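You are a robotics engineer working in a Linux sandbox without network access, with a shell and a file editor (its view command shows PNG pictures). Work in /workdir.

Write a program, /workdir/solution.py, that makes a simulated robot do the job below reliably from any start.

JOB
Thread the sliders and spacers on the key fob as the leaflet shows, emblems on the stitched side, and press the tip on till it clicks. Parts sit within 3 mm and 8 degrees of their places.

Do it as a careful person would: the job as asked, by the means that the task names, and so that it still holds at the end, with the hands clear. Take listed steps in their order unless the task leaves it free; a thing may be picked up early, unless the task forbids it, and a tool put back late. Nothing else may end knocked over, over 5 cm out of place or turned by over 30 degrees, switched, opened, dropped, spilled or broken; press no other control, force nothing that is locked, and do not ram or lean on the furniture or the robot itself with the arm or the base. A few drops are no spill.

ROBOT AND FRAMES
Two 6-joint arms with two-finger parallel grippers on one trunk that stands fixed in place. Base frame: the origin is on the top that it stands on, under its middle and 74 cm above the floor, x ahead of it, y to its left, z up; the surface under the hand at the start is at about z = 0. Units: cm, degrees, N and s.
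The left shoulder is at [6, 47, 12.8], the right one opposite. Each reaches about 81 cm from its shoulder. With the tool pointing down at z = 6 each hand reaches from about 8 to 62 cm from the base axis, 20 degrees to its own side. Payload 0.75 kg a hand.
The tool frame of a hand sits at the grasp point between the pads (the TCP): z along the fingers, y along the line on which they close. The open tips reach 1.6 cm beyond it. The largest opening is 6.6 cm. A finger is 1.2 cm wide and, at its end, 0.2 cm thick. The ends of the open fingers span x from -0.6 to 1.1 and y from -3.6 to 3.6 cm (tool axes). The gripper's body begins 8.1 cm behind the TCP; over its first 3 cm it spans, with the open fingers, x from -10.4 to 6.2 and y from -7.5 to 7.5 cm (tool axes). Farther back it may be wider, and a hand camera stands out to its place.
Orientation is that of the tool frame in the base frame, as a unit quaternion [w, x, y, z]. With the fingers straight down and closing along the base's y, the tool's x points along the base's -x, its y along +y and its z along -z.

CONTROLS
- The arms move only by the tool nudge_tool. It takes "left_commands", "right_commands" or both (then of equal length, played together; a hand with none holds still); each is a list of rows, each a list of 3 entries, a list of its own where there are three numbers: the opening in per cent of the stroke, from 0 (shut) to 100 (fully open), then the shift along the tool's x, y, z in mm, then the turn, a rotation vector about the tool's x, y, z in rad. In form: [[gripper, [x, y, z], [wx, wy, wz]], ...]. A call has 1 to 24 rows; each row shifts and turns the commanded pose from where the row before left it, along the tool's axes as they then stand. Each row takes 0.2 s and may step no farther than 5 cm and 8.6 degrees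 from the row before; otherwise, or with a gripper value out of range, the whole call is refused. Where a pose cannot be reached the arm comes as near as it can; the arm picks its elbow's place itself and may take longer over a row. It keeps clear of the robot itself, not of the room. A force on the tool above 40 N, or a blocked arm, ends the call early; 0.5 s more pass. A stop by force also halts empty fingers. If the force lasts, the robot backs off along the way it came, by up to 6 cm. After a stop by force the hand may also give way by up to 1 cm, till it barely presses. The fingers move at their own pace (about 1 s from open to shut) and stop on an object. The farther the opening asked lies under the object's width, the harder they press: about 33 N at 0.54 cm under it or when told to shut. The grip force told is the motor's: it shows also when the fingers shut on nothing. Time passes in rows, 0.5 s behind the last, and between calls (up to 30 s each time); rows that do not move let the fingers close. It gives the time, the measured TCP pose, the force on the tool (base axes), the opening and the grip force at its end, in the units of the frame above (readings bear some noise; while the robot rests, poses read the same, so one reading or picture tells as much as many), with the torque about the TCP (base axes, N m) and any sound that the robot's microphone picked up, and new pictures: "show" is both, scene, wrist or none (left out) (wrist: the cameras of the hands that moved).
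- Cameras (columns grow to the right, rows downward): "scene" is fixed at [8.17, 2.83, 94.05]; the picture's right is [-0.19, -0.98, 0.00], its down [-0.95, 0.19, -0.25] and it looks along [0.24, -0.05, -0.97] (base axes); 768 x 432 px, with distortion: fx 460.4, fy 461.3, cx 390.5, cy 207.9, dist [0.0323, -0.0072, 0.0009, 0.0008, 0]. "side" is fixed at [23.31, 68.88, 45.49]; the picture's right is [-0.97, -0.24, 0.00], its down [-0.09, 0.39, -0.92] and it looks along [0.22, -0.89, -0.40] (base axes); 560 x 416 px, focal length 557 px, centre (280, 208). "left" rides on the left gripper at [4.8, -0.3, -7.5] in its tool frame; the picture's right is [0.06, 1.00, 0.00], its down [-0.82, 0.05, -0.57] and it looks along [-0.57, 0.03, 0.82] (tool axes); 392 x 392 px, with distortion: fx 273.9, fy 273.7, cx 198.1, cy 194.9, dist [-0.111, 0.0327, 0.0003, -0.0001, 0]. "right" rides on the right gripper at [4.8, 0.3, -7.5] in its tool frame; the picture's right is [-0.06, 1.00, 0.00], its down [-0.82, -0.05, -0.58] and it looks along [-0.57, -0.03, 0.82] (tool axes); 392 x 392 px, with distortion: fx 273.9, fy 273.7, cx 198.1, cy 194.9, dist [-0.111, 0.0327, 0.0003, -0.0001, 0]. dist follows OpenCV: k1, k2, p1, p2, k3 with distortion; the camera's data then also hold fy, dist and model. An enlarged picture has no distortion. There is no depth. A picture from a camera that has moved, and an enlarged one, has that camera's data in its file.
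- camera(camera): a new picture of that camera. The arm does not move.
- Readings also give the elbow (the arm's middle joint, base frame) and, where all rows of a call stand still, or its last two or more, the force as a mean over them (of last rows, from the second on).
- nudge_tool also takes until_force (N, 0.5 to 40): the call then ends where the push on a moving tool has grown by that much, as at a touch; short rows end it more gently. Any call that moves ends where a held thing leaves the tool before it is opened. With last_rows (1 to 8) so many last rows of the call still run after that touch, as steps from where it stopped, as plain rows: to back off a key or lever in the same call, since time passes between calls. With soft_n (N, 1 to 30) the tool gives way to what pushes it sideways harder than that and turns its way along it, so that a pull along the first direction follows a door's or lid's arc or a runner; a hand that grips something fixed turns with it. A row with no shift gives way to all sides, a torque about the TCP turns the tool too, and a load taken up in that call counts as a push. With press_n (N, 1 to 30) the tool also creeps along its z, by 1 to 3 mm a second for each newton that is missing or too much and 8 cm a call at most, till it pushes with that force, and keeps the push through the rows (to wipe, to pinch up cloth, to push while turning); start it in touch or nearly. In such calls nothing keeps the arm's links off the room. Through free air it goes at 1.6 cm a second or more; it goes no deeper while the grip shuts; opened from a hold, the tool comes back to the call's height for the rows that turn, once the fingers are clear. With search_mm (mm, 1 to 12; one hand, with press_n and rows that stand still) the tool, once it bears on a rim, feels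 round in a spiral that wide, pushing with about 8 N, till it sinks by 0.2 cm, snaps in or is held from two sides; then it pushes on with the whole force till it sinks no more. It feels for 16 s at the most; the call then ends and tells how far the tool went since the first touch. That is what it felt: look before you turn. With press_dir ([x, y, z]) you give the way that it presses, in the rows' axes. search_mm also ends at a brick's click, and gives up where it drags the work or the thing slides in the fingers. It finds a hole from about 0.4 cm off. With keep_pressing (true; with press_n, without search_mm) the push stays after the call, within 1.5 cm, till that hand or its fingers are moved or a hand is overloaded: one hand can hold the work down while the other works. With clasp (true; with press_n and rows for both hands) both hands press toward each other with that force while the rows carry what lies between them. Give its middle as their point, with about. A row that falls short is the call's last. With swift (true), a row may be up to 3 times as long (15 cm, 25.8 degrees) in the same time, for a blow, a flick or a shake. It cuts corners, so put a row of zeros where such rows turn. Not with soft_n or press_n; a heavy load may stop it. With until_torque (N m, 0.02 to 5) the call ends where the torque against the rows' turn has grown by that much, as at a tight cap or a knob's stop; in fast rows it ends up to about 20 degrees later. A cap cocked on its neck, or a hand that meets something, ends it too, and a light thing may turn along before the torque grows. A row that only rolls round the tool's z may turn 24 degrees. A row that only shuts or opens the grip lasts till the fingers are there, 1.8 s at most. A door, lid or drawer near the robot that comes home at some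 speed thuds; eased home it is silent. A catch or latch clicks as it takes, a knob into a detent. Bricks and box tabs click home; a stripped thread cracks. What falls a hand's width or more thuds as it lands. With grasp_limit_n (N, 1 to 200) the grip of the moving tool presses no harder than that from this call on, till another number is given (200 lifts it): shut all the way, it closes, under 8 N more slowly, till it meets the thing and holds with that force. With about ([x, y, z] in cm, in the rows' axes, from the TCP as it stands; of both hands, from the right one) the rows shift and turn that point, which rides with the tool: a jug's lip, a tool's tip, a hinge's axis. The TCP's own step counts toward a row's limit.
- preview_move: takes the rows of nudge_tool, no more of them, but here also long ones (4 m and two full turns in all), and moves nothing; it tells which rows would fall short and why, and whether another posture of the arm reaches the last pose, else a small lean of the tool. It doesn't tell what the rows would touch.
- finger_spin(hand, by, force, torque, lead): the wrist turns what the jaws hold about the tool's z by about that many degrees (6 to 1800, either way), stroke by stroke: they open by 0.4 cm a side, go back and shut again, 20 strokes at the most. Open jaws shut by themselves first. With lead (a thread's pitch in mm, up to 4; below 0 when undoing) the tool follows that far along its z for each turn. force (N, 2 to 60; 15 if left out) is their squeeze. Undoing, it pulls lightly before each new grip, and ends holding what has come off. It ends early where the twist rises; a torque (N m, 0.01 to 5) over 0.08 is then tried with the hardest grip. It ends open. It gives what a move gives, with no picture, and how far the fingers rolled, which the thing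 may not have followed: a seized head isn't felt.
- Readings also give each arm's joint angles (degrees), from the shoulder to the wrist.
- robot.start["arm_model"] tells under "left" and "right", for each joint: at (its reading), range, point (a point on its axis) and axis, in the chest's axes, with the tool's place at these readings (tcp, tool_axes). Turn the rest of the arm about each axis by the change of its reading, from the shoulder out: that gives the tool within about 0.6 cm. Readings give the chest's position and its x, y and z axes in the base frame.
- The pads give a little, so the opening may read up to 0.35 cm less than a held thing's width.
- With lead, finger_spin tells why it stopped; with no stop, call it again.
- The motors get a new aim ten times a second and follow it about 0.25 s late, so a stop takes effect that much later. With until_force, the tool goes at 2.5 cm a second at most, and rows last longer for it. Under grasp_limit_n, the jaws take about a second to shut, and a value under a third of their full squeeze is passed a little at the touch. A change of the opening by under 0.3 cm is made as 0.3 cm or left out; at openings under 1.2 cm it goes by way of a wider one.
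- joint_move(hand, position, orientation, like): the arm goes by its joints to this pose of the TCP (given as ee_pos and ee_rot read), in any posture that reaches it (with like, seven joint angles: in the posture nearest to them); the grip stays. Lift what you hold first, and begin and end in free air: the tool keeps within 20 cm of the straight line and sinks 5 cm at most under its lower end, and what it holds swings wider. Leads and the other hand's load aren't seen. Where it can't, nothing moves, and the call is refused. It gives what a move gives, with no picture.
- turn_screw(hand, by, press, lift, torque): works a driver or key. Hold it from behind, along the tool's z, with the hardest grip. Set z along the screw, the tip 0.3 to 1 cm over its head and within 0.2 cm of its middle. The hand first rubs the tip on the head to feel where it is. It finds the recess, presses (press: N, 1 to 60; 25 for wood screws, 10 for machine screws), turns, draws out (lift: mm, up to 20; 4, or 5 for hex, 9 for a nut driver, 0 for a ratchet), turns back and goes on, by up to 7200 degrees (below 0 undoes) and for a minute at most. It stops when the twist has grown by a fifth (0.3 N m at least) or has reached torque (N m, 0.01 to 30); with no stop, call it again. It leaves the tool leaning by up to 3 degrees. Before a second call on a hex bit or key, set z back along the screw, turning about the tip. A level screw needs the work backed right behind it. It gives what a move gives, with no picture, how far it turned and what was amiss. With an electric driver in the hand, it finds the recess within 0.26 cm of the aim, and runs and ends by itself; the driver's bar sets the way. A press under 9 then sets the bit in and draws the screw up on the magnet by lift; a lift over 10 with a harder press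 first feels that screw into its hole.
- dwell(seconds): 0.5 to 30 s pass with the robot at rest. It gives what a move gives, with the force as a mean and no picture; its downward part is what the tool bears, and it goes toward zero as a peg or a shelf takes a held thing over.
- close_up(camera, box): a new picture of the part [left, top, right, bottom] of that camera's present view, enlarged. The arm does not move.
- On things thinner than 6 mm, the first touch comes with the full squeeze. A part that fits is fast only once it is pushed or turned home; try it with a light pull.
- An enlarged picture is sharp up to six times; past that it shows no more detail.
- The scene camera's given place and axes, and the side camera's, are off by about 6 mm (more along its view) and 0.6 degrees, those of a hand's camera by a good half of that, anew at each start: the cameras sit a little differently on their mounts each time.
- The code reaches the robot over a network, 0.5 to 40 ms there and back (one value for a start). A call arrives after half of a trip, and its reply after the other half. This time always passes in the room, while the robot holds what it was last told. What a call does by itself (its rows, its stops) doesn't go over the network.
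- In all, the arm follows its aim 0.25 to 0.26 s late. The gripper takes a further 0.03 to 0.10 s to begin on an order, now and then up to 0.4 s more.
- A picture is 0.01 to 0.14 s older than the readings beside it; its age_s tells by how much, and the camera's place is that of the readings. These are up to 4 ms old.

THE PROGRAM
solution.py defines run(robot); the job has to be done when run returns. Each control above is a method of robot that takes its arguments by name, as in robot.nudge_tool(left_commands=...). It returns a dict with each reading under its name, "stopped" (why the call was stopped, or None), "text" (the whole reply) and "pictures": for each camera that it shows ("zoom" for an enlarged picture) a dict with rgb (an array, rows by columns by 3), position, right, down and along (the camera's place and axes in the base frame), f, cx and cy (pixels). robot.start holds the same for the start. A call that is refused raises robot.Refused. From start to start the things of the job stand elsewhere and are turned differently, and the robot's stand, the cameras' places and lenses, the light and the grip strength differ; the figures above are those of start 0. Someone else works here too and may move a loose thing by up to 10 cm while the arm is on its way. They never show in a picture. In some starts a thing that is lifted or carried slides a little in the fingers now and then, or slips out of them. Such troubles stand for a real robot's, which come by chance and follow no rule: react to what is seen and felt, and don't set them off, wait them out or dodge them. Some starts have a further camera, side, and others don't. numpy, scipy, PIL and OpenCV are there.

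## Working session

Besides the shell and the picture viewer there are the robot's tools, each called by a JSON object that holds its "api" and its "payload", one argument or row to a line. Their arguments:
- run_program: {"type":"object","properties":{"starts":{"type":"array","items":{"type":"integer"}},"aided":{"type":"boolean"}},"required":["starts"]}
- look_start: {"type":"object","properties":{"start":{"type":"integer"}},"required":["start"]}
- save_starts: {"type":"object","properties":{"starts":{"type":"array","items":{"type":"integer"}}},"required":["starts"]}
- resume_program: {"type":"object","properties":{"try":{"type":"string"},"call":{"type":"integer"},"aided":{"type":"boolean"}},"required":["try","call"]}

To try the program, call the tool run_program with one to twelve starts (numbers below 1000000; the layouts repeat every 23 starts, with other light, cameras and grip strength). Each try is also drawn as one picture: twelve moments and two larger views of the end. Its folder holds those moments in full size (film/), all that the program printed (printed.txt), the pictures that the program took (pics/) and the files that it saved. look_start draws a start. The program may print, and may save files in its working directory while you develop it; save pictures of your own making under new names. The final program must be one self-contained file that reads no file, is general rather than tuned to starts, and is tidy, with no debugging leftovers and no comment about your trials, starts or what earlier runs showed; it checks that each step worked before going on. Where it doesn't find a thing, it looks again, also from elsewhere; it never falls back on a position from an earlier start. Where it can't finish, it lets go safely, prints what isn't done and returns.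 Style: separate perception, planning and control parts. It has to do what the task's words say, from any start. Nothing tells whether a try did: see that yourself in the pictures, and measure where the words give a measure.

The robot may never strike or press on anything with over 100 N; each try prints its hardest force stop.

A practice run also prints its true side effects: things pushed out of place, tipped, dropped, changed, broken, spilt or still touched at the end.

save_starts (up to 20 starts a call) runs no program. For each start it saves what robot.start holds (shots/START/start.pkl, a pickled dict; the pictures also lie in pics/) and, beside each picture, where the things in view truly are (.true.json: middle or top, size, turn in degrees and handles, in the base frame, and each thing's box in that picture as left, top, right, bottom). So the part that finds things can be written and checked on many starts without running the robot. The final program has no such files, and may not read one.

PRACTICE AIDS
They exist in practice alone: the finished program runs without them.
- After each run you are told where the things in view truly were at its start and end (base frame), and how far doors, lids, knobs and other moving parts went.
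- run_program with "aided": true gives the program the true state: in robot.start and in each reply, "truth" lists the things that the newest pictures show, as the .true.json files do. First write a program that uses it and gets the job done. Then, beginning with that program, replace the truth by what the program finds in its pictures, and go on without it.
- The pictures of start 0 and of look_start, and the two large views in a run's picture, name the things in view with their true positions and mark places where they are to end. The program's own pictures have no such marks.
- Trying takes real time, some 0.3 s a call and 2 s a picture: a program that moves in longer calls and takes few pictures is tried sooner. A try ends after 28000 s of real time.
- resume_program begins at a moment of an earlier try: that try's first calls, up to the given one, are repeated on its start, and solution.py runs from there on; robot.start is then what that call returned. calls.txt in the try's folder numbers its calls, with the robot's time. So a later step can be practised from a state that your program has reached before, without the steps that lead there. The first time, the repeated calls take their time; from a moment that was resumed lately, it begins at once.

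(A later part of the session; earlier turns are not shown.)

```bash
cd /workdir && wc -l src/*.py dev/*.py && cat src/00_head.py src/10_edges.py src/11_things.py
```

```text
   128 src/00_head.py
    64 src/10_edges.py
   175 src/11_things.py
    44 src/12_hand.py
   227 src/20_view.py
    56 src/21_survey.py
   279 src/22_parts.py
    53 src/30_kinematics.py
   335 src/40_planning.py
    45 dev/base.py
    59 dev/cal1.py
    11 dev/cal2.py
    50 dev/cal3.py
    60 dev/cal4.py
    31 dev/e2.py
    30 dev/e3.py
    16 dev/e4.py
   115 dev/fit0.py
    14 dev/g1.py
    27 dev/g2.py
    12 dev/leaf.py
    21 dev/lib.py
    18 dev/t1.py
    38 dev/t2.py
    49 dev/t2b.py
    24 dev/t3.py
    31 dev/t4.py
  2012 total
"""Threads the sliders and spacers on the key fob and presses the tip on.

The left hand holds the fob down by its head while the right hand threads one part after the
other. Parts that lie out of reach or the wrong way up are first laid out on the board. All
poses come from edge models fitted to the pictures, and the same fits calibrate the arms.

Parts of this file: geometry, things, perception, kinematics, planning, control, the job.
Units are cm and radians. A pose is a 4 x 4 matrix.
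"""

import itertools
from dataclasses import dataclass, field, replace
from functools import cached_property

import cv2
import numpy as np
from numpy.lib.stride_tricks import sliding_window_view
from scipy.optimize import least_squares, linear_sum_assignment
from scipy.spatial import ConvexHull
from scipy.spatial.transform import Rotation

DEG = np.pi / 180
X, Y, Z = np.eye(3)
LEFT, RIGHT = "left", "right"


class Trouble(Exception):
    """A step did not work."""


# ======================================================================== geometry

def unit(v):
    return v / np.maximum(np.linalg.norm(v, axis=-1, keepdims=True), 1e-12)


def rotation(vector):
    return cv2.Rodrigues(np.asarray(vector, float))[0]


def rotation_vector(matrix):
    return Rotation.from_matrix(matrix).as_rotvec()


def frame(turn=None, place=(0, 0, 0)):
    pose = np.eye(4)
    if turn is not None:
        pose[:3, :3] = turn
    pose[:3, 3] = place
    return pose


def shift(x=0.0, y=0.0, z=0.0):
    return frame(place=(x, y, z))


def spin(axis, angle):
    return frame(rotation(axis * angle))


def inverse(pose):
    return frame(pose[:3, :3].T, -pose[:3, :3].T @ pose[:3, 3])


def transform(pose, points):
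    return np.asarray(points) @ pose[:3, :3].T + pose[:3, 3]


def nudged(pose, twist):
    """The pose shifted by twist[:3] and turned about its origin by twist[3:], in the outer axes."""
    return frame(rotation(twist[3:]) @ pose[:3, :3], pose[:3, 3] + twist[:3])


def twist_between(start, end):
    return np.r_[end[:3, 3] - start[:3, 3], rotation_vector(end[:3, :3] @ start[:3, :3].T)]


def gap(one, other):
    """Distance and angle between two poses."""
    twist = twist_between(one, other)
    return np.linalg.norm(twist[:3]), np.linalg.norm(twist[3:])


def heading(direction):
    return np.arctan2(direction[1], direction[0])


def swing(start, end):
    """The smallest rotation that takes one direction to another."""
    axis = np.cross(start, end)
    return rotation(unit(axis) * np.arctan2(np.linalg.norm(axis), start @ end))


def box_corners(half, centre=(0, 0, 0)):
    return np.array(list(itertools.product((-1, 1), repeat=3))) * half + centre


@dataclass
class Solid:
    """A convex body, given by its corners and the planes of its faces."""
    corners: np.ndarray
    normals: np.ndarray
    offsets: np.ndarray

    @classmethod
    def around(cls, corners):
        planes = np.unique(ConvexHull(corners).equations.round(5), axis=0)
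        return cls(np.asarray(corners, float), planes[:, :3], planes[:, 3])

    def at(self, pose):
        normals = self.normals @ pose[:3, :3].T
        return Solid(transform(pose, self.corners), normals, self.offsets - normals @ pose[:3, 3])

    def grown(self, margin):
        return Solid(self.corners, self.normals, self.offsets - margin)

    def distance(self, points):
        """A lower bound of the distance of points from the body, negative inside it."""
        return (points @ self.normals.T + self.offsets).max(axis=-1)

    def hides(self, points, eye):
        """Whether the lines of sight from the eye to the points pass through the body."""
        start = self.normals @ eye + self.offsets
        approach = (eye - points) @ self.normals.T
        crossing = start / np.where(np.abs(approach) < 1e-9, 1e-9, approach)
        enter = np.where(approach > -1e-9, crossing, 0).max(axis=1)
        leave = np.where(approach > -1e-9, 1, crossing).min(axis=1)
        return np.maximum(enter, 0) < np.minimum(leave, 1)


# ======================================================================== things

@dataclass
class Edges:
    """Points along the edges of a model, with the two faces that meet at each."""
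    points: np.ndarray
    tangents: np.ndarray
    faces: np.ndarray
    bevels: np.ndarray
    weights: np.ndarray
    step: float
    inside: list = ()

    @classmethod
    def along(cls, lines, step, inside=()):
        """Samples lines of the form (start, end, one face, other face, bevel, weight)."""
        rows = []
        for start, end, one, other, bevel, weight in lines:
            length = np.linalg.norm(end - start)
            count = max(1, round(length / step))
            weight = weight * length / (count * step)
            for share in (np.arange(count) + 0.5) / count:
                point = start + share * (end - start)
                rows.append((point, (end - start) / length, (one, other), bevel, weight))
        return cls(*(np.array(column, float) for column in zip(*rows)), step, inside)


def section(x, width, height):
    return np.array([(x, y * width / 2, z * height / 2)
                     for y, z in ((-1, -1), (1, -1), (1, 1), (-1, 1))])


def drawn(corners, face, weight=1.0, bevel=0.0):
    """The lines of a figure that lies in a face."""
    corners = np.asarray(corners, float) - bevel * face
    return [(start, end, face, face, bevel, weight)
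            for start, end in zip(corners, np.roll(corners, -1, axis=0))]


def lofted(sections, bevel=0.0, ends=(True, True)):
    """The lines of a body with these sections along x, as (x, width, height)."""
    inward = np.zeros(len(sections))
    inward[[0, -1]] = bevel * ends[0], -bevel * ends[1]
    rings = [section(x + move, width - 2 * bevel, height - 2 * bevel)
             for (x, width, height), move in zip(sections, inward)]
    sides = [unit(np.cross(np.roll(ring, -1, axis=0) - ring, following - ring))
             for ring, following in zip(rings, rings[1:])]
    faces = [[-X] * 4, *sides, [X] * 4]
    lines = []
    for i, ring in enumerate(rings):
        last = i == len(rings) - 1
        for k in range(4):
            if (i > 0 or ends[0]) and (not last or ends[1]):
                lines.append((ring[k], ring[(k + 1) % 4], faces[i][k], faces[i + 1][k], bevel, 1.0))
            if not last:
                lines.append((ring[k], rings[i + 1][k], sides[i][k], sides[i][k - 1], bevel, 1.0))
    return lines


def star(points, outer, inner):
    angles = np.arange(2 * points) * np.pi / points
    return np.c_[np.cos(angles), np.sin(angles)] * np.tile((outer, inner), points)[:, None]


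def rectangle(length, width):
    return section(0, length, width)[:, 1:]


def moved(lines, pose):
    turn = pose[:3, :3]
    return [(transform(pose, start), transform(pose, end), turn @ one, turn @ other, bevel, weight)
            for start, end, one, other, bevel, weight in lines]


def raised(figure, height):
    return np.c_[figure, np.full(len(figure), height)]


@dataclass(eq=False)
class Shape:
    """A model: its lines, the corners of its body, how closely its edges are sampled, and the
    solids within it that hide some of them."""
    lines: list
    corners: np.ndarray = None
    step: float = 0.06
    inside: list = ()

    @cached_property
    def fine(self):
        return Edges.along(self.lines, self.step, self.inside)

    @cached_property
    def coarse(self):
        return Edges.along(self.lines, 3.5 * self.step, self.inside)

    @cached_property
    def solid(self):
        return Solid.around(self.corners)


WIDTH, HEIGHT = 2.3, 1.1
STRAP_LENGTH, HEAD_LENGTH, HEAD_WIDTH, FOB_LENGTH = 11.5, 2.6, 2.2, 17.8
BOARD_SIZE = np.array([28.0, 60.0, 1.4])
BOARD_TOP = BOARD_SIZE[2]


def mouth(x):
    return drawn(section(x, 1.86, 0.55), np.sign(x) * X, 0.9, 0.05)


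def tube(length):
    """Parts have their hole along x, their width along y and their emblem toward z."""
    body = lofted([(-length / 2, WIDTH, HEIGHT), (length / 2, WIDTH, HEIGHT)], 0.06)
    return Shape(body + mouth(-length / 2) + mouth(length / 2),
                 box_corners((length / 2, WIDTH / 2, HEIGHT / 2)))


def tip_shape():
    """The tip has its mouth toward x."""
    cap = [(-1.045, 1.5, 0.86), (-0.545, WIDTH, HEIGHT), (0.03, WIDTH, HEIGHT)]
    sleeve = [(0.03, WIDTH, HEIGHT), (1.045, WIDTH, HEIGHT)]
    return Shape(lofted(cap) + lofted(sleeve, 0.07, (False, True)) + mouth(1.045),
                 np.vstack([section(*cut) for cut in (*cap[:2], sleeve[1])]))


def stitches(count):
    thread = raised(rectangle(0.3, 0.08), 0)
    places = itertools.product(1.085 + 0.4 * np.arange(count), (-0.6, 0.6))
    return [line for x, y in places
            for line in drawn(transform(shift(x, y, 0.27) @ spin(Z, 0.21), thread), Z, 0.5)]


def leaflet_shape():
    """The leaflet stands on its origin and leans back toward x."""
    page = [(0, -21, 0), (0, 21, 0), (13.5, 21, 26.5), (13.5, -21, 26.5)]
    lines = drawn(page, unit(np.array([-26.5, 0, 13.5])))
    return Shape(lines[:2] + lines[3:], np.array(page + [(19.3, -21, 0), (19.3, 21, 0)]), 0.4)


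SLIDER, SPACER, TIP = tube(1.4), tube(0.8), tip_shape()

# The fob has its origin at the end of the strap, x toward the head and the stitches toward z.
STRAP_LINES = lofted([(0, 1.5, 0.26), (0.41, 1.8, 0.5), (STRAP_LENGTH, 1.8, 0.5)], 0, (True, False))
HEAD_SECTIONS = [(x, HEAD_WIDTH, HEIGHT) for x in (STRAP_LENGTH, STRAP_LENGTH + HEAD_LENGTH)]
RING_LINES = [line for radius in (1.4, 1.62)
              for line in drawn(raised(star(12, radius, radius) + (16.15, 0), -0.3), Z, 0.3)]
HEAD = Shape(lofted(HEAD_SECTIONS, 0.06), np.vstack([section(*cut) for cut in HEAD_SECTIONS]))
FOB = Shape(STRAP_LINES + HEAD.lines + RING_LINES,
            np.vstack([section(0, WIDTH, HEIGHT), HEAD.corners, section(FOB_LENGTH, 3.3, HEIGHT)]))
STITCHES = Shape(stitches(26))
STITCHED_FOB = Shape(FOB.lines + STITCHES.lines)
BOARD = Shape(lofted([(side * BOARD_SIZE[0] / 2, *BOARD_SIZE[1:]) for side in (-1, 1)]),
              box_corners(BOARD_SIZE / 2), 0.4)
LEAFLET = leaflet_shape()


@dataclass(eq=False)
class Kind:
    """A kind of part. Its hue is in degrees, and None for white and silver."""
    name: str
    shape: Shape
    hue: float = None
    figure: np.ndarray = None

    @cached_property
    def emblem(self):
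        return Shape(drawn(raised(self.figure, HEIGHT / 2 + 0.05), Z), step=0.04)

    @cached_property
    def model(self):
        if self.figure is None:
            return self.shape
        return Shape(self.shape.lines + self.emblem.lines, self.shape.corners)

    @property
    def length(self):
        return np.ptp(self.shape.corners[:, 0])


BLUE = Kind("blue slider", SLIDER, 220, star(6, 0.59, 0.31))
WHITE = Kind("white slider", SLIDER, None, rectangle(0.42, 1.6))
RED = Kind("red slider", SLIDER, 355, star(4, 0.625, 0.21))
YELLOW = Kind("yellow slider", SLIDER, 48, star(10, 0.41, 0.41))
GREEN = Kind("green slider", SLIDER, 145, star(2, 0.46, 0.825))
BRASS = Kind("brass spacer", SPACER, 44)
SILVER = Kind("silver tip", TIP)
LEAFLET_ORDER = [BLUE, BRASS, WHITE, BRASS, RED, BRASS, YELLOW, BRASS, GREEN, SILVER]


@dataclass(eq=False)
class Part:
    """A part, and whether it is known on which side its emblem is."""
    kind: Kind
    pose: np.ndarray
    sided: bool = True

    @property
    def place(self):
        return self.pose[:3, 3]

    @property
    def solid(self):
        return self.kind.shape.solid.at(self.pose)


@dataclass
class Bench:
    """What is known of the things on the table."""
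    board: np.ndarray = None
    leaflet: np.ndarray = None
    fob: np.ndarray = None
    loose: list = field(default_factory=list)
    threaded: list = field(default_factory=list)

    @property
    def board_solid(self):
        return BOARD.solid.at(self.board)

    def beyond_board(self, points):
        """How far points lie outside of the board, seen from above; negative over it."""
        local = transform(inverse(self.board), points)
        return (np.abs(local[..., :2]) - BOARD_SIZE[:2] / 2).max(axis=-1)

    def nearest_rim(self, point):
        """A pose on the board's nearest top edge, with x pointing off the board and z up."""
        local = transform(inverse(self.board), point)
        axis = np.argmax(np.abs(local[:2]) - BOARD_SIZE[:2] / 2)
        outward = np.eye(3)[axis] * np.sign(local[axis])
        local[axis], local[2] = outward[axis] * BOARD_SIZE[axis] / 2, BOARD_TOP / 2
        return self.board @ frame(rotation(Z * heading(outward)), local)

    def fob_shape(self):
        """The fob with the parts on it, which have their poses in the fob's frame."""
        lines = STRAP_LINES + HEAD.lines + RING_LINES
        for part in self.threaded:
            lines = lines + moved(part.kind.model.lines, part.pose)
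        return Shape(lines, FOB.corners, inside=[part.solid.grown(-0.1) for part in self.threaded])
```

```bash
cd /workdir && cat src/12_hand.py src/20_view.py src/21_survey.py
```

```text
# The hand, in the tool frame. PAD is the middle of the line on which the finger ends bear.
STROKE = 6.6
PAD = np.array([0.285, 0.0, 1.6])
DOWN = np.diag([-1.0, 1.0, -1.0])
BODY_BOXES = [((3.2, 7.5, 1.6), (0, 0, -9.3)), ((1.5, 2.0, 1.5), (4.8, 0, -8.6)),
              ((4.1, 2.3, 2.2), (-7, 0, -11.3)), ((3.5, 3.5, 6.0), (0, 0, -16.5))]
BODY_SOLIDS = [Solid.around(box_corners(*box)) for box in BODY_BOXES]
BODY_POINTS = np.vstack([np.array(list(itertools.product((-1, 0, 1), repeat=3))) * half + centre
                         for half, centre in BODY_BOXES])


def finger_points(side, backs):
    """Points on a shut finger, at these distances behind its end."""
    return np.array([(x, side * y, PAD[2] - back) for back in backs
                     for x in np.linspace(-0.22 - 0.33 * back, 0.79 + 0.3 * back, 3)
                     for y in (0.094 * back, 0.16 + 0.45 * back)])


FINGER_BACKS = (0, 0.3, 0.6, 0.9, 1.2, 1.6, 2.0, 2.6, 3.4, 4.5, 6.0)
FINGER_POINTS = np.vstack([finger_points(side, FINGER_BACKS) for side in (-1, 1)])
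FINGER_TRAVEL = np.repeat([-Y / 2, Y / 2], len(FINGER_POINTS) // 2, axis=0)
FINGER_SOLIDS = {side: Solid.around(finger_points(side, (0, 6))) for side in (-1, 1)}


def finger_solids(pose, opening):
    return [solid.at(pose @ shift(y=side * opening / 2)) for side, solid in FINGER_SOLIDS.items()]


def hand_solids(pose, opening):
    return finger_solids(pose, opening) + [solid.at(pose) for solid in BODY_SOLIDS]


def finger_shape(opening):
    """The edges of the fingers that stand out against the table in the hand's own camera."""
    face, lines = unit(X - Z), []
    for side in (-1, 1):
        near, far, outer, far_back, outer_back = np.array([
            (0.79, -0.01, 1.6), (-0.22, -0.01, 1.6), (0.79, 0.14, 1.6),
            (-1.37, 0.32, -1.9), (1.11, 1.275, -0.4)]) * (1, side, 1) + side * opening / 2 * Y
        lines += [(start, end, face, face, 0.0, 1.0) for start, end in
                  ((near, far), (near, outer), (far, far_back), (outer, outer_back))]
    return Shape(lines)


# ======================================================================== perception

class View:
    """A picture without distortion, and the camera that took it."""

    def __init__(self, rgb, pose, focal, centre):
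        self.rgb, self.pose, self.focal, self.centre = rgb, pose, focal, np.asarray(centre, float)

    @classmethod
    def of(cls, picture):
        axes = np.array([picture["right"], picture["down"], picture["along"]]).T
        pose = frame(Rotation.from_matrix(axes).as_matrix(), picture["position"])
        return cls(picture["rgb"], pose, picture["f"], (picture["cx"] - 0.5, picture["cy"] - 0.5))

    @property
    def eye(self):
        return self.pose[:3, 3]

    @property
    def size(self):
        return np.array(self.rgb.shape[1::-1])

    @cached_property
    def tone(self):
        return cv2.GaussianBlur(np.sqrt(self.rgb.astype(np.float32) / 255), (0, 0), 0.7)

    @cached_property
    def grain(self):
        """The usual change of tone over two pixels where there is no edge."""
        change = np.linalg.norm(self.tone[::4, 2::4] - self.tone[::4, :-2:4], axis=2)
        return max(float(np.median(change[change > 0])), 0.003)

    def depth(self, points):
        return (points - self.eye) @ self.pose[:3, 2]

    def scale(self, point):
        """Pixels to the cm at this point."""
        return self.focal / self.depth(point)

    def project(self, points):
        local = (points - self.eye) @ self.pose[:3, :3]
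        return local[..., :2] / np.maximum(local[..., 2:], 1e-3) * self.focal + self.centre

    def rays(self, pixels):
        flat = (np.asarray(pixels, float) - self.centre) / self.focal
        return flat @ self.pose[:3, :2].T + self.pose[:3, 2]

    def at_height(self, pixels, height):
        rays = self.rays(pixels)
        return self.eye + rays * (height - self.eye[2]) / rays[..., 2:]

    def shows(self, pixels, margin=0):
        return np.all((pixels >= margin) & (pixels <= self.size - 1 - margin), axis=-1)

    def around(self, point, radius, scale):
        """The surroundings of a point as a view of their own, with so many pixels to the cm."""
        zoom = scale / self.scale(point)
        half = int(radius * scale)
        corner = self.project(point) - half / zoom
        source = max(int(2 * half / zoom), 1)
        patch = cv2.warpAffine(self.rgb, np.c_[np.eye(2), -corner], (source, source),
                               borderMode=cv2.BORDER_REPLICATE)
        zoom = 2 * half / source
        rgb = cv2.resize(patch, (2 * half, 2 * half), interpolation=cv2.INTER_AREA)
        return View(rgb, self.pose, self.focal * zoom, (self.centre - corner + 0.5) * zoom - 0.5)

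    def sample(self, image, pixels):
        pixels = np.asarray(pixels, np.float32)
        return cv2.remap(image, pixels, None, cv2.INTER_LINEAR, borderMode=cv2.BORDER_REPLICATE)


@dataclass
class Outline:
    """The points of a model's edges that a view shows."""
    pixels: np.ndarray
    normals: np.ndarray
    weights: np.ndarray
    lengths: np.ndarray
    slopes: np.ndarray


def outline(view, edges, pose, covers=(), margin=2):
    """Projects the edges. The slopes tell how a twist of the pose moves each across itself."""
    turn = pose[:3, :3]
    points = transform(pose, edges.points)
    faces = edges.faces @ turn.T
    sight = unit(points - view.eye)
    facing = -np.einsum("nkc,nc->nk", faces, sight)
    rim = facing.min(axis=1) < 0
    across = np.cross(edges.tangents @ turn.T, sight)
    spread = np.linalg.norm(across, axis=1)
    outward = unit(faces.sum(axis=1))
    across = unit(across) * np.where((across * outward).sum(axis=1) < 0, -1, 1)[:, None]
    points = points + edges.bevels[:, None] * np.where(rim[:, None], across, outward)
    pixels = view.project(points)
    shown = (facing.max(axis=1) > 0.12) & view.shows(pixels, margin)
    for cover in (*covers, *(solid.at(pose) for solid in edges.inside)):
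        shown[shown] = ~cover.hides(points[shown], view.eye)
    points, across = points[shown], across[shown]
    normals = across @ view.pose[:3, :2]
    gain = view.scale(points) / np.linalg.norm(normals, axis=1)
    blur = np.where(rim, 0, edges.bevels * view.scale(pose[:3, 3]))
    breadth = np.where(rim, 1, np.clip(facing.min(axis=1) / 0.5, 0.4, 1))
    breadth *= np.where(np.ptp(facing, axis=1) < 1e-6, breadth, 1)
    weights = edges.weights * spread * breadth / (1 + (blur / 2.2) ** 2)
    slopes = np.c_[across, np.cross(points - pose[:3, 3], across)] * gain[:, None]
    return Outline(pixels[shown], unit(normals), weights[shown], weights[shown] * edges.step, slopes)


def edge_profiles(view, line, steps):
    """How fast the tone changes across the outline, at these distances from it."""
    wider = np.r_[steps[0] - 1, steps[0] - 0.5, steps, steps[-1] + 0.5, steps[-1] + 1]
    spots = line.pixels[:, None] + wider[None, :, None] * line.normals[:, None]
    sideways = 1.5 * line.normals[:, None, ::-1] * (1, -1)
    tones = sum(view.sample(view.tone, spots + k * sideways) for k in (-1, 0, 1)) / 3
    return np.linalg.norm(tones[:, 4:] - tones[:, :-4], axis=2)


def find_edges(view, line, reach):
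    """For each point of an outline, how far off the best edge lies and how sure it is."""
    steps = np.arange(-np.ceil(reach) - 0.5, np.ceil(reach) + 0.6, 0.5)
    change = edge_profiles(view, line, steps)
    inner = change[:, 1:-1]
    peaks = (inner >= change[:, :-2]) & (inner >= change[:, 2:])
    merit = peaks * inner / (inner + 0.08) * np.exp(-(steps[1:-1] / reach) ** 2)
    best = merit.argmax(axis=1) + 1
    before, peak, after = (change[np.arange(len(best)), best + k] for k in (-1, 0, 1))
    offsets = steps[best] + 0.25 * (before - after) / np.minimum(before - 2 * peak + after, -1e-6)
    sureness = peak ** 2 / (peak ** 2 + (2 * view.grain + 0.008) ** 2) * (merit.max(axis=1) > 0)
    return offsets, sureness


@dataclass
class Fit:
    """A fitted pose, the length of the model's edges in view and the share that is matched."""
    pose: np.ndarray
    length: float = 0.0
    share: float = 0.0

    @property
    def support(self):
        return self.length * (self.share - 0.4)


def fit(view, edges, pose, doubt, reach, covers=(), prior=None):
    """Draws a model onto the edges of the picture that lie within so many cm of it.

    The doubt holds the standard deviations of the prior pose, as a twist.
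    """
    prior = pose if prior is None else prior
    stiffness = np.diag(np.asarray(doubt, float) ** -2)
    widest = max(reach * view.scale(pose[:3, 3]), 2.0)
    for reach in np.r_[np.geomspace(widest, 1.5, 6), 1.5]:
        line = outline(view, edges, pose, covers)
        if len(line.pixels) < 8:
            return Fit(pose)
        offsets, sureness = find_edges(view, line, reach)
        pull = stiffness @ twist_between(pose, prior)
        twist = np.zeros(6)
        for width in (1.0, 0.5, 0.3):
            errors = (offsets - line.slopes @ twist) / (width * reach)
            weighted = line.slopes.T * line.weights * sureness / (1 + errors ** 2) / (0.5 * reach) ** 2
            twist = np.linalg.solve(weighted @ line.slopes + stiffness, weighted @ offsets + pull)
        pose = nudged(pose, twist)
    return judge(view, edges, pose, covers)


def best_fit(view, edges, poses, doubt, reach, covers=()):
    """The best of the fits that begin at these poses."""
    fits = [fit(view, edges, pose, doubt, reach, covers) for pose in poses]
    return max(fits, key=lambda found: found.support)


def jogged(pose, *ways):
    """The pose shifted by all combinations of minus one, zero or one times these vectors."""
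    return [pose @ shift(*np.dot(signs, ways))
            for signs in itertools.product((0, -1, 1), repeat=len(ways))]


def judge(view, edges, pose, covers=()):
    """How well a model at this pose agrees with the picture."""
    line = outline(view, edges, pose, covers)
    if len(line.pixels) < 8:
        return Fit(pose)
    slack = 1.3 + 0.02 * view.scale(pose[:3, 3])
    offsets, sureness = find_edges(view, line, 1.5 * slack)
    matched = sureness * np.exp(-(offsets / slack) ** 4)
    return Fit(pose, line.lengths.sum(), np.average(matched, weights=line.lengths))


def sharp_edges(view):
    """Thin lines, from 0 to 1, where the tone changes abruptly, and the angle across them."""
    slopes = np.array([cv2.Sobel(view.tone, -1, *order) / 4 for order in ((1, 0), (0, 1))])
    xx, yy, xy = ((slopes[i] * slopes[j]).sum(axis=2) for i, j in ((0, 0), (1, 1), (0, 1)))
    strength = np.sqrt(xx + yy)
    angle = np.arctan2(2 * xy, xx - yy) / 2
    across = np.dstack([np.cos(angle), np.sin(angle)])
    grid = np.dstack(np.meshgrid(*map(np.arange, view.size)))
    beside = [view.sample(strength, grid + k * across) for k in (-3, -1, 1, 3)]
    rise = np.maximum(strength - np.minimum(beside[0], beside[3]), 0)
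    return (strength >= np.maximum(beside[1], beside[2])) * rise ** 2 / (rise ** 2 + 0.04 ** 2), angle


class Matcher:
    """Slides outlines over the surroundings of a point to find where they lie on edges."""
    DIRECTIONS = 12

    def __init__(self, view, point, size, reach, scale=18):
        self.view = view.around(point, size + reach + 4 / scale, scale)
        self.reach = int(reach * scale)
        edges, angles = sharp_edges(self.view)
        maps = [2.7 * cv2.GaussianBlur(edges * np.cos(angles - np.float32(angle)) ** 12, (0, 0), 1.1)
                for angle in np.arange(self.DIRECTIONS) * np.pi / self.DIRECTIONS]
        self.windows = sliding_window_view(np.array(maps), (2 * self.reach + 1,) * 2, axis=(1, 2))

    def slide(self, edges, pose, covers=()):
        """The support of the best place for the model at its height, and its pose there."""
        line = outline(self.view, edges, pose, covers, margin=self.reach + 1)
        directions = np.arctan2(line.normals[:, 1], line.normals[:, 0]) / np.pi * self.DIRECTIONS
        columns, rows = np.round(line.pixels).astype(int).T - self.reach
        windows = self.windows[np.round(directions).astype(int) % self.DIRECTIONS, rows, columns]
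        support = np.tensordot(np.float32(line.lengths), windows, 1) - 0.15 * line.lengths.sum()
        best = np.unravel_index(support.argmax(), support.shape)
        pixel = self.view.project(pose[:3, 3]) + np.array(best[::-1]) - self.reach
        return support[best], frame(pose[:3, :3], self.view.at_height(pixel, pose[2, 3]))


def upright(place, yaw):
    return frame(rotation(Z * yaw), place)


def find_large(view, shape, guess, size, reach):
    """Finds a large upright thing that stands within so many cm of a guess."""
    pose = guess
    for scale, reach, turns in ((1, reach, np.arange(-30, 31, 3)), (3, 4, np.arange(-3, 4))):
        matcher = Matcher(view, pose[:3, 3], size, reach, scale)
        tries = [matcher.slide(shape.coarse, pose @ spin(Z, turn * DEG)) for turn in turns]
        pose = max(tries, key=lambda found: found[0])[1]
    return best_fit(view, shape.fine, jogged(pose, 0.6 * X, 0.6 * Y), [2, 2, 1.5, 0.01, 0.01, 0.1], 0.8)


def refit_board(view, board):
    return best_fit(view, BOARD.fine, jogged(board, 0.3 * X, 0.3 * Y, 1.0 * Z),
                    [1, 1, 1, 0.007, 0.007, 0.05], 0.25)


def levelled(view, board):
    """The view and the board moved together so that the board lies flat on the table."""
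    flat = upright((*board[:2, 3], BOARD_TOP / 2), heading(board[:3, 0]))
    return View(view.rgb, flat @ inverse(board) @ view.pose, view.focal, view.centre), flat


def tile_boxes(view, area, zoom):
    """Boxes of the view that together cover an area, each to be enlarged by the zoom."""
    mask = np.zeros(view.rgb.shape[:2], np.uint8)
    cv2.fillConvexPoly(mask, np.int32(view.project(area)), 1)
    size = np.int32(view.size / zoom)
    boxes = []
    while mask.any():
        top = min(np.flatnonzero(mask.any(axis=1))[0] - 2, view.size[1] - size[1]).clip(0)
        used = np.flatnonzero(mask[top:top + size[1]].any(axis=0))
        for left in range(used[0] - 2, used[-1] + 1, size[0] - 4):
            left = np.clip(left, 0, view.size[0] - size[0])
            boxes.append([int(side) for side in (left, top, left + size[0], top + size[1])])
        mask[:top + size[1] - 2 * (top + size[1] < view.size[1])] = 0
    return boxes


def stitched(overview, tiles):
    """One sharp view from the enlarged parts of an overview."""
    zoom = tiles[0].focal / overview.focal
    corners = np.vstack([overview.project(tile.eye + tile.rays([(0, 0), tile.size]))
                         for tile in tiles])
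    low, high = corners.min(axis=0), corners.max(axis=0)
    rgb = np.zeros((*np.int32((high - low) * zoom)[::-1], 3), np.uint8)
    whole = View(rgb, overview.pose, tiles[0].focal, (overview.centre - low) * zoom)
    for piece in (overview, *tiles):
        ratio = whole.focal / piece.focal
        warp = np.c_[np.eye(2) * ratio, whole.centre - ratio * piece.centre]
        cv2.warpAffine(piece.rgb, warp, rgb.shape[1::-1], rgb, cv2.INTER_CUBIC, cv2.BORDER_TRANSPARENT)
    return whole
```

```bash
cd /workdir && cat src/22_parts.py src/30_kinematics.py
```

```text
def silhouette(view, points, margin=0.0):
    """A mask of what a body with these corners covers in the view, grown by so many cm."""
    mask = np.zeros(view.rgb.shape[:2], np.uint8)
    hull = cv2.convexHull(np.int32(np.clip(view.project(points), -1e4, 1e4)))
    cv2.fillConvexPoly(mask, hull, 1)
    width = int(2 * abs(margin) * view.scale(points.mean(axis=0)))
    if width:
        cv2.polylines(mask, [hull], True, int(margin > 0), width)
    return mask > 0


def board_colour(view, bench):
    """The colour in which this camera shows the grey of the board."""
    grid = np.array(list(itertools.product(np.linspace(-0.45, 0.45, 30), repeat=2)))
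    pixels = view.project(transform(bench.board, raised(grid * BOARD_SIZE[:2], BOARD_TOP / 2)))
    pixels = np.int32(pixels[view.shows(pixels)])
    colours = view.rgb[pixels[:, 1], pixels[:, 0]] + 1.0
    if len(colours) < 20:
        return np.ones(3)
    colours = colours[colours.sum(axis=1) >= np.median(colours.sum(axis=1))]
    return np.median(colours / colours.mean(axis=1, keepdims=True), axis=0)


def body_colour(view, solid, covers, grey):
    """Hue and saturation of the most colourful part of a body, which glare has spared."""
    centre = solid.corners.mean(axis=0)
    near = view.around(centre, 2.0, 28)
    rows, columns = np.nonzero(silhouette(near, solid.corners, -0.06))
    spots = near.eye + near.rays(np.c_[columns, rows]) * (near.depth(centre) - 0.5)
    shown = np.ones(len(spots), bool)
    for cover in covers:
        shown &= ~cover.hides(spots, near.eye)
    if shown.sum() < 10:
        return 0.0, 0.0
    colours = near.rgb[rows[shown], columns[shown]].astype(np.float32)
    burnt = np.clip((colours.min(axis=1, keepdims=True) - 215) / 25, 0, 1)
    colours = colours / (grey + burnt * (1 - grey))
    vividness = np.ptp(colours, axis=1) / (colours.max(axis=1) + 60)
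    colour = colours[vividness >= np.quantile(vividness, 0.9)].mean(axis=0)
    hue, saturation, _ = cv2.cvtColor(np.float32([[colour / 255]]), cv2.COLOR_RGB2HSV)[0, 0]
    return float(hue), float(saturation)


def colour_misfit(kind, colour):
    """From 0, for the colour of this kind, to 1."""
    hue, saturation = colour
    if kind.hue is None:
        return np.clip((saturation - 0.13) / 0.3, 0, 1)
    off = abs((hue - kind.hue + 180) % 360 - 180)
    return np.clip(max((off - 14 - 2 / (saturation + 0.05)) / 20, (0.3 - saturation) / 0.45), 0, 1)


def standing_turns(shape):
    """For each face that a shape may stand on, the turns that look different."""
    half, full = np.arange(0, 180, 10) * DEG, np.arange(0, 360, 10) * DEG
    rests = [(np.eye(3), full if shape is TIP else half),
             (rotation(X * 90 * DEG), full if shape is TIP else half),
             (rotation(Y * 90 * DEG), half)]
    if shape is TIP:
        rests.append((rotation(Y * -90 * DEG), half))
    return [[rotation(Z * yaw) @ rest for yaw in yaws] for rest, yaws in rests]


def leaning_turns(shape, rim):
    """For each axis that may lie along the board's edge, the turns of a shape that leans on it."""
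    quarters = range(0, 360 if shape is TIP else 180, 90)
    return [[rim[:3, :3] @ rotation(Y * (quarter + tilt) * DEG) @ rotation(Z * yaw * DEG)
             for tilt in range(15, 90, 12)]
            for quarter in quarters for yaw in (0, 90)]


def resting_poses(view, bench, shape, pixel, slack):
    """Groups of the poses in which a shape that is seen about this pixel may be at rest."""
    spot = view.at_height(pixel, 1.0)
    beyond = bench.beyond_board(spot)
    groups = []
    if beyond < slack + 1.0:
        groups += [(turns, BOARD_TOP) for turns in standing_turns(shape)]
    if beyond > -slack:
        groups += [(turns, 0.0) for turns in standing_turns(shape)]
    if -slack < beyond < slack + 1.5:
        groups += [(turns, 0.0) for turns in leaning_turns(shape, bench.nearest_rim(spot))]
    return [[frame(turn, view.at_height(pixel, floor - (shape.corners @ turn[2]).min()))
             for turn in turns] for turns, floor in groups]


def leans(pose):
    return np.abs(pose[2, :3]).max() < np.cos(11 * DEG)


def lies_low(shape, pose):
    """Whether a part stands on the table, not on the board."""
    return transform(pose, shape.corners)[:, 2].min() < BOARD_TOP / 2


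def unrest(bench, shape, pose):
    """By how many cm a pose is at odds with what should hold the part up."""
    if not lies_low(shape, pose):
        return max(bench.beyond_board(pose[:3, 3]), 0) + 0.6 * leans(pose)
    clearance = bench.board_solid.distance(transform(pose, shape.coarse.points)).min()
    return abs(clearance) + 0.25 if leans(pose) else max(-clearance, 0)


def with_board(covers, bench, shape, pose):
    return [*covers, bench.board_solid] if lies_low(shape, pose) else covers


class Patch:
    """The surroundings of a spot in a view, with the edges there that are still unexplained."""
    SCALE = 28

    def __init__(self, view, bench, spot, radius, covers):
        self.view = view.around(spot, radius, self.SCALE)
        self.edges, _ = sharp_edges(self.view)
        self.edges[self.trace(BOARD.coarse, bench.board, (), 0.08)] *= 0.5
        for cover in covers:
            self.edges[silhouette(self.view, cover.corners, 0.06)] = 0

    def trace(self, edges, pose, covers, width):
        """A mask of what lies within so many cm of a model's visible edges."""
        line = outline(self.view, edges, pose, covers, margin=-50)
        along = line.normals[:, ::-1] * (1, -1) * edges.step * self.SCALE / 2
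        strokes = np.int32(np.stack([line.pixels - along, line.pixels + along], axis=1) * 16)
        mask = np.zeros(self.edges.shape, np.uint8)
        cv2.polylines(mask, list(strokes), False, 1, round(2 * width * self.SCALE) - 1, shift=4)
        return mask > 0

    def merit(self, shape, pose, covers):
        """The length of the edges that a model explains, less a share of those that it lacks."""
        explained = self.edges[self.trace(shape.fine, pose, covers, 0.08)].sum() / self.SCALE
        found = judge(self.view, shape.fine, pose, covers)
        return explained - 1.0 * found.length * (1 - found.share)


def emblem_share(view, kind, pose, covers):
    """How much of the emblem's outline is matched, or None if its face is not in sight."""
    found = judge(view, kind.emblem.fine, pose, covers)
    facing = unit(view.eye - pose[:3, 3]) @ pose[:3, 2]
    whole = kind.emblem.fine.weights.sum() * kind.emblem.fine.step
    return found.share if facing > 0.25 and found.length > 0.3 * whole else None


@dataclass
class Sighting:
    """A reading of something seen as a part of some kind."""
    part: Part
    merit: float
    share: float


def rate(patch, bench, kind, found, covers, colour, slack):
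    """Rates a fitted pose as one of this kind, with the emblem on the side that suits best."""
    covers = with_board(covers, bench, kind.shape, found.pose)
    part = Part(kind, found.pose, kind.figure is None)
    if not part.sided:
        for pose in (found.pose, found.pose @ spin(X, np.pi)):
            if (emblem_share(patch.view, kind, pose, covers) or 0) > 0.7:
                part = Part(kind, pose)
    merit = patch.merit(kind.model if part.sided else kind.shape, part.pose, covers)
    merit -= 1.0 * (abs(part.pose[2, 2]) < 0.9) * (1 + (not lies_low(kind.shape, part.pose)))
    merit -= 8 * max(unrest(bench, kind.shape, part.pose) - slack, 0)
    return Sighting(part, merit - 8 * colour_misfit(kind, colour), found.share)


def silhouette_gap(view, solid, point):
    """About how many cm beside the line of sight to a point a body lies."""
    hull = cv2.convexHull(np.float32(view.project(solid.corners)))
    return -cv2.pointPolygonTest(hull, tuple(view.project(point)), True) / view.scale(point)


def sight(view, bench, spot, reach, kinds, covers, doubt, grey):
    """For each kind, the best reading of what is seen within so many cm of a spot."""
    covers = [cover for cover in covers if silhouette_gap(view, cover, spot) < reach + 2]
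    matcher = Matcher(view, spot, 2.0, reach)
    patch = Patch(view, bench, spot, reach + 2.0, covers)
    slack = 0.15 + doubt[2]
    readings = {kind: [] for kind in kinds}
    for shape in dict.fromkeys(kind.shape for kind in kinds):
        for poses in resting_poses(view, bench, shape, view.project(spot), reach):
            hiding = with_board(covers, bench, shape, poses[0])
            tries = sorted((matcher.slide(shape.coarse, pose, hiding) for pose in poses),
                           key=lambda found: -found[0])
            for _, pose in tries[:2]:
                if unrest(bench, shape, pose) > slack + 0.4:
                    continue
                spread = np.maximum(doubt, [0, 0, 0.1, 0.1, 0.1, 0]) if leans(pose) else doubt
                found = fit(patch.view, shape.fine, pose, spread, 0.15, hiding)
                colour = body_colour(patch.view, shape.solid.at(found.pose), hiding, grey)
                for kind in readings:
                    if kind.shape is shape and colour_misfit(kind, colour) < 1:
                        readings[kind].append(rate(patch, bench, kind, found, covers, colour, slack))
    return {kind: max(found, key=lambda seen: seen.merit)
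            for kind, found in readings.items() if found}


def cornerness(view, mask, scale):
    """High where, within the mask, edges run in more than one direction."""
    slopes = np.array([cv2.Sobel(view.tone, -1, *order) / 8 for order in ((1, 0), (0, 1))])
    strength = (slopes ** 2).sum(axis=(0, 3))
    weight = mask * strength / (strength + 0.03 ** 2) ** 2
    xx, yy, xy = (cv2.GaussianBlur(weight * (slopes[i] * slopes[j]).sum(axis=2), (0, 0), 0.8 * scale)
                  for i, j in ((0, 0), (1, 1), (0, 1)))
    return (xx + yy - np.sqrt((xx - yy) ** 2 + 4 * xy ** 2)) / 2


def find_parts(view, bench, area, kinds, covers, doubt, grey):
    """Finds parts of these kinds, each at most once, in an area and away from the covers."""
    scale = 10
    centre = area.mean(axis=0)
    small = view.around(centre, np.linalg.norm(area - centre, axis=1).max(), scale)
    shown = view.at_height(rectangle(*view.size - 8) + view.size / 2, centre[2])
    mask = silhouette(small, area) & silhouette(small, shown)
    for cover in covers:
        mask &= ~silhouette(small, cover.corners, 0.4)
    covers, spots = list(covers), []
    for _ in range(len(kinds) + 10):
        corners = cornerness(small, mask, scale)
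        peak = np.unravel_index(corners.argmax(), corners.shape)
        if corners[peak] < 0.02:
            break
        spot = small.at_height(peak[::-1], 1.5)
        readings = sight(view, bench, spot, 1.7, LEAFLET_ORDER, covers, doubt, grey)
        best = max(readings.values(), key=lambda seen: seen.merit, default=None)
        if best and best.merit > LEAST_MERIT:
            spots.append(readings)
            covers.append(best.part.solid)
            mask &= ~silhouette(small, covers[-1].corners, 0.4)
        else:
            mask &= ~silhouette(small, box_corners(0.9, spot))
        DEBUG.append((corners[peak], spot, readings))
    merits = [[readings[kind].merit if kind in readings else 0.0 for readings in spots]
              + [LEAST_MERIT] * len(kinds) for kind in kinds]
    return [spots[column][kinds[row]].part
            for row, column in zip(*linear_sum_assignment(merits, maximize=True))
            if column < len(spots)]


LEAST_MERIT = 1.5
DEBUG = []


def strap_guesses(view, bench):
    """Where the fob may lie, by the largest streaks of brown, as poses of the strap's middle."""
    small = view.around(bench.board[:3, 3], 42, 8)
    colours = np.float32(small.rgb / board_colour(view, bench) / 255)
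    hue, saturation, _ = cv2.split(cv2.cvtColor(colours, cv2.COLOR_RGB2HSV))
    mask = (np.abs((hue - 12 + 180) % 360 - 180) < 45) & (saturation > 0.12)
    mask &= ~silhouette(small, LEAFLET.solid.at(bench.leaflet).corners, 1.0)
    mask &= silhouette(small, bench.board_solid.corners, 6.0)
    mask = cv2.morphologyEx(np.uint8(mask), cv2.MORPH_CLOSE, np.ones((3, 3), np.uint8))
    _, labels, stats, _ = cv2.connectedComponentsWithStats(mask)
    guesses = []
    for label in 1 + np.argsort(-stats[1:, cv2.CC_STAT_AREA])[:2]:
        spots = small.at_height(np.argwhere(labels == label)[:, ::-1], BOARD_TOP + HEIGHT / 2)
        centre = spots.mean(axis=0)
        yaw = heading(np.linalg.svd(spots - centre, full_matrices=False)[2][0])
        guesses += [upright(centre, yaw), upright(centre, yaw + np.pi)]
    return guesses


def find_fob(view, bench):
    """Finds the fob, with what has been threaded on it, lying on the board."""
    shape = bench.fob_shape()
    middle = shift(STRAP_LENGTH / 2)
    searches = [(guess, 6, 4) for guess in strap_guesses(view, bench)]
    if bench.fob is not None:
        searches.append((upright((*(bench.fob @ middle)[:2, 3], BOARD_TOP + HEIGHT / 2),
                                 heading(bench.fob[:3, 0])), 45, 11))
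    fits = [Fit(None)]
    for guess, turn, reach in searches:
        matcher = Matcher(view, guess[:3, 3], 13, reach, 8)
        tries = [matcher.slide(shape.coarse, guess @ spin(Z, angle * DEG) @ inverse(middle))
                 for angle in np.arange(-turn, turn + 1, 1.5)]
        pose = max(tries, key=lambda found: found[0])[1]
        fits.append(best_fit(view, shape.fine, jogged(pose, 0.3 * X, 0.25 * Y),
                             [1, 1, 0.03, 0.005, 0.005, 0.1], 0.2))
    return max(fits, key=lambda found: found.support)


# ======================================================================== kinematics

class Linkage:
    """The geometry of one arm.

    Its joints are the turn of the arm's plane, the upper arm's angle from the vertical, the
    elbow's bend, the forearm's roll, the wrist's bend and the hand's roll.
    """
    LOWEST = np.array([-120, -60, 28, -100, 14, -166]) * DEG
    HIGHEST = np.array([120, 77, 150, 100, 120, 166]) * DEG

    def __init__(self, start, hand):
        model = start["arm_model"][hand]
        shoulder, elbow, wrist = np.array(model["point"])[[1, 3, 5]]
        self.hand = hand
        self.shoulder = shoulder + start["chest position"]
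        self.upper, self.fore, self.tool = np.linalg.norm(
            [elbow - shoulder, wrist - elbow, model["tcp"] - wrist], axis=1)

    def joints(self, poses):
        """The joints for one tool pose or many. Out of reach, the elbow is straight."""
        turn = poses[..., :3, :3]
        wrist = poses[..., :3, 3] - self.tool * turn[..., 2] - self.shoulder
        span = np.linalg.norm(wrist, axis=-1)
        plane = np.arctan2(wrist[..., 1], wrist[..., 0])
        slope = np.arccos(wrist[..., 2] / span)
        at_shoulder, at_wrist = (
            np.arccos(np.clip((near ** 2 + span ** 2 - far ** 2) / (2 * near * span), -1, 1))
            for near, far in ((self.upper, self.fore), (self.fore, self.upper)))
        forearm = Rotation.from_euler("ZY", np.stack([plane, slope + at_wrist], axis=-1)).as_matrix()
        rest = np.swapaxes(forearm, -1, -2) @ turn
        return np.stack([plane, slope - at_shoulder, at_shoulder + at_wrist,
                         np.arctan2(rest[..., 1, 2], rest[..., 0, 2]),
                         np.arccos(np.clip(rest[..., 2, 2], -1, 1)),
                         np.arctan2(rest[..., 2, 1], -rest[..., 2, 0])], axis=-1)

    def pose(self, joints):
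        plane, upper, elbow, roll, bend, twirl = joints
        return (frame(place=self.shoulder) @ spin(Z, plane) @ spin(Y, upper) @ shift(z=self.upper)
                @ spin(Y, elbow) @ shift(z=self.fore) @ spin(Z, roll) @ spin(Y, bend)
                @ spin(Z, twirl) @ shift(z=self.tool))

    def jacobian(self, joints):
        pose, step = self.pose(joints), 1e-4
        return np.array([twist_between(pose, self.pose(joints + step * axis)) / step
                         for axis in np.eye(6)]).T

    def ease(self, poses):
        """How far the joints stay within their comfortable ranges; negative beyond them."""
        joints = self.joints(poses)
        return np.minimum(joints - self.LOWEST, self.HIGHEST - joints).min(axis=-1)
```

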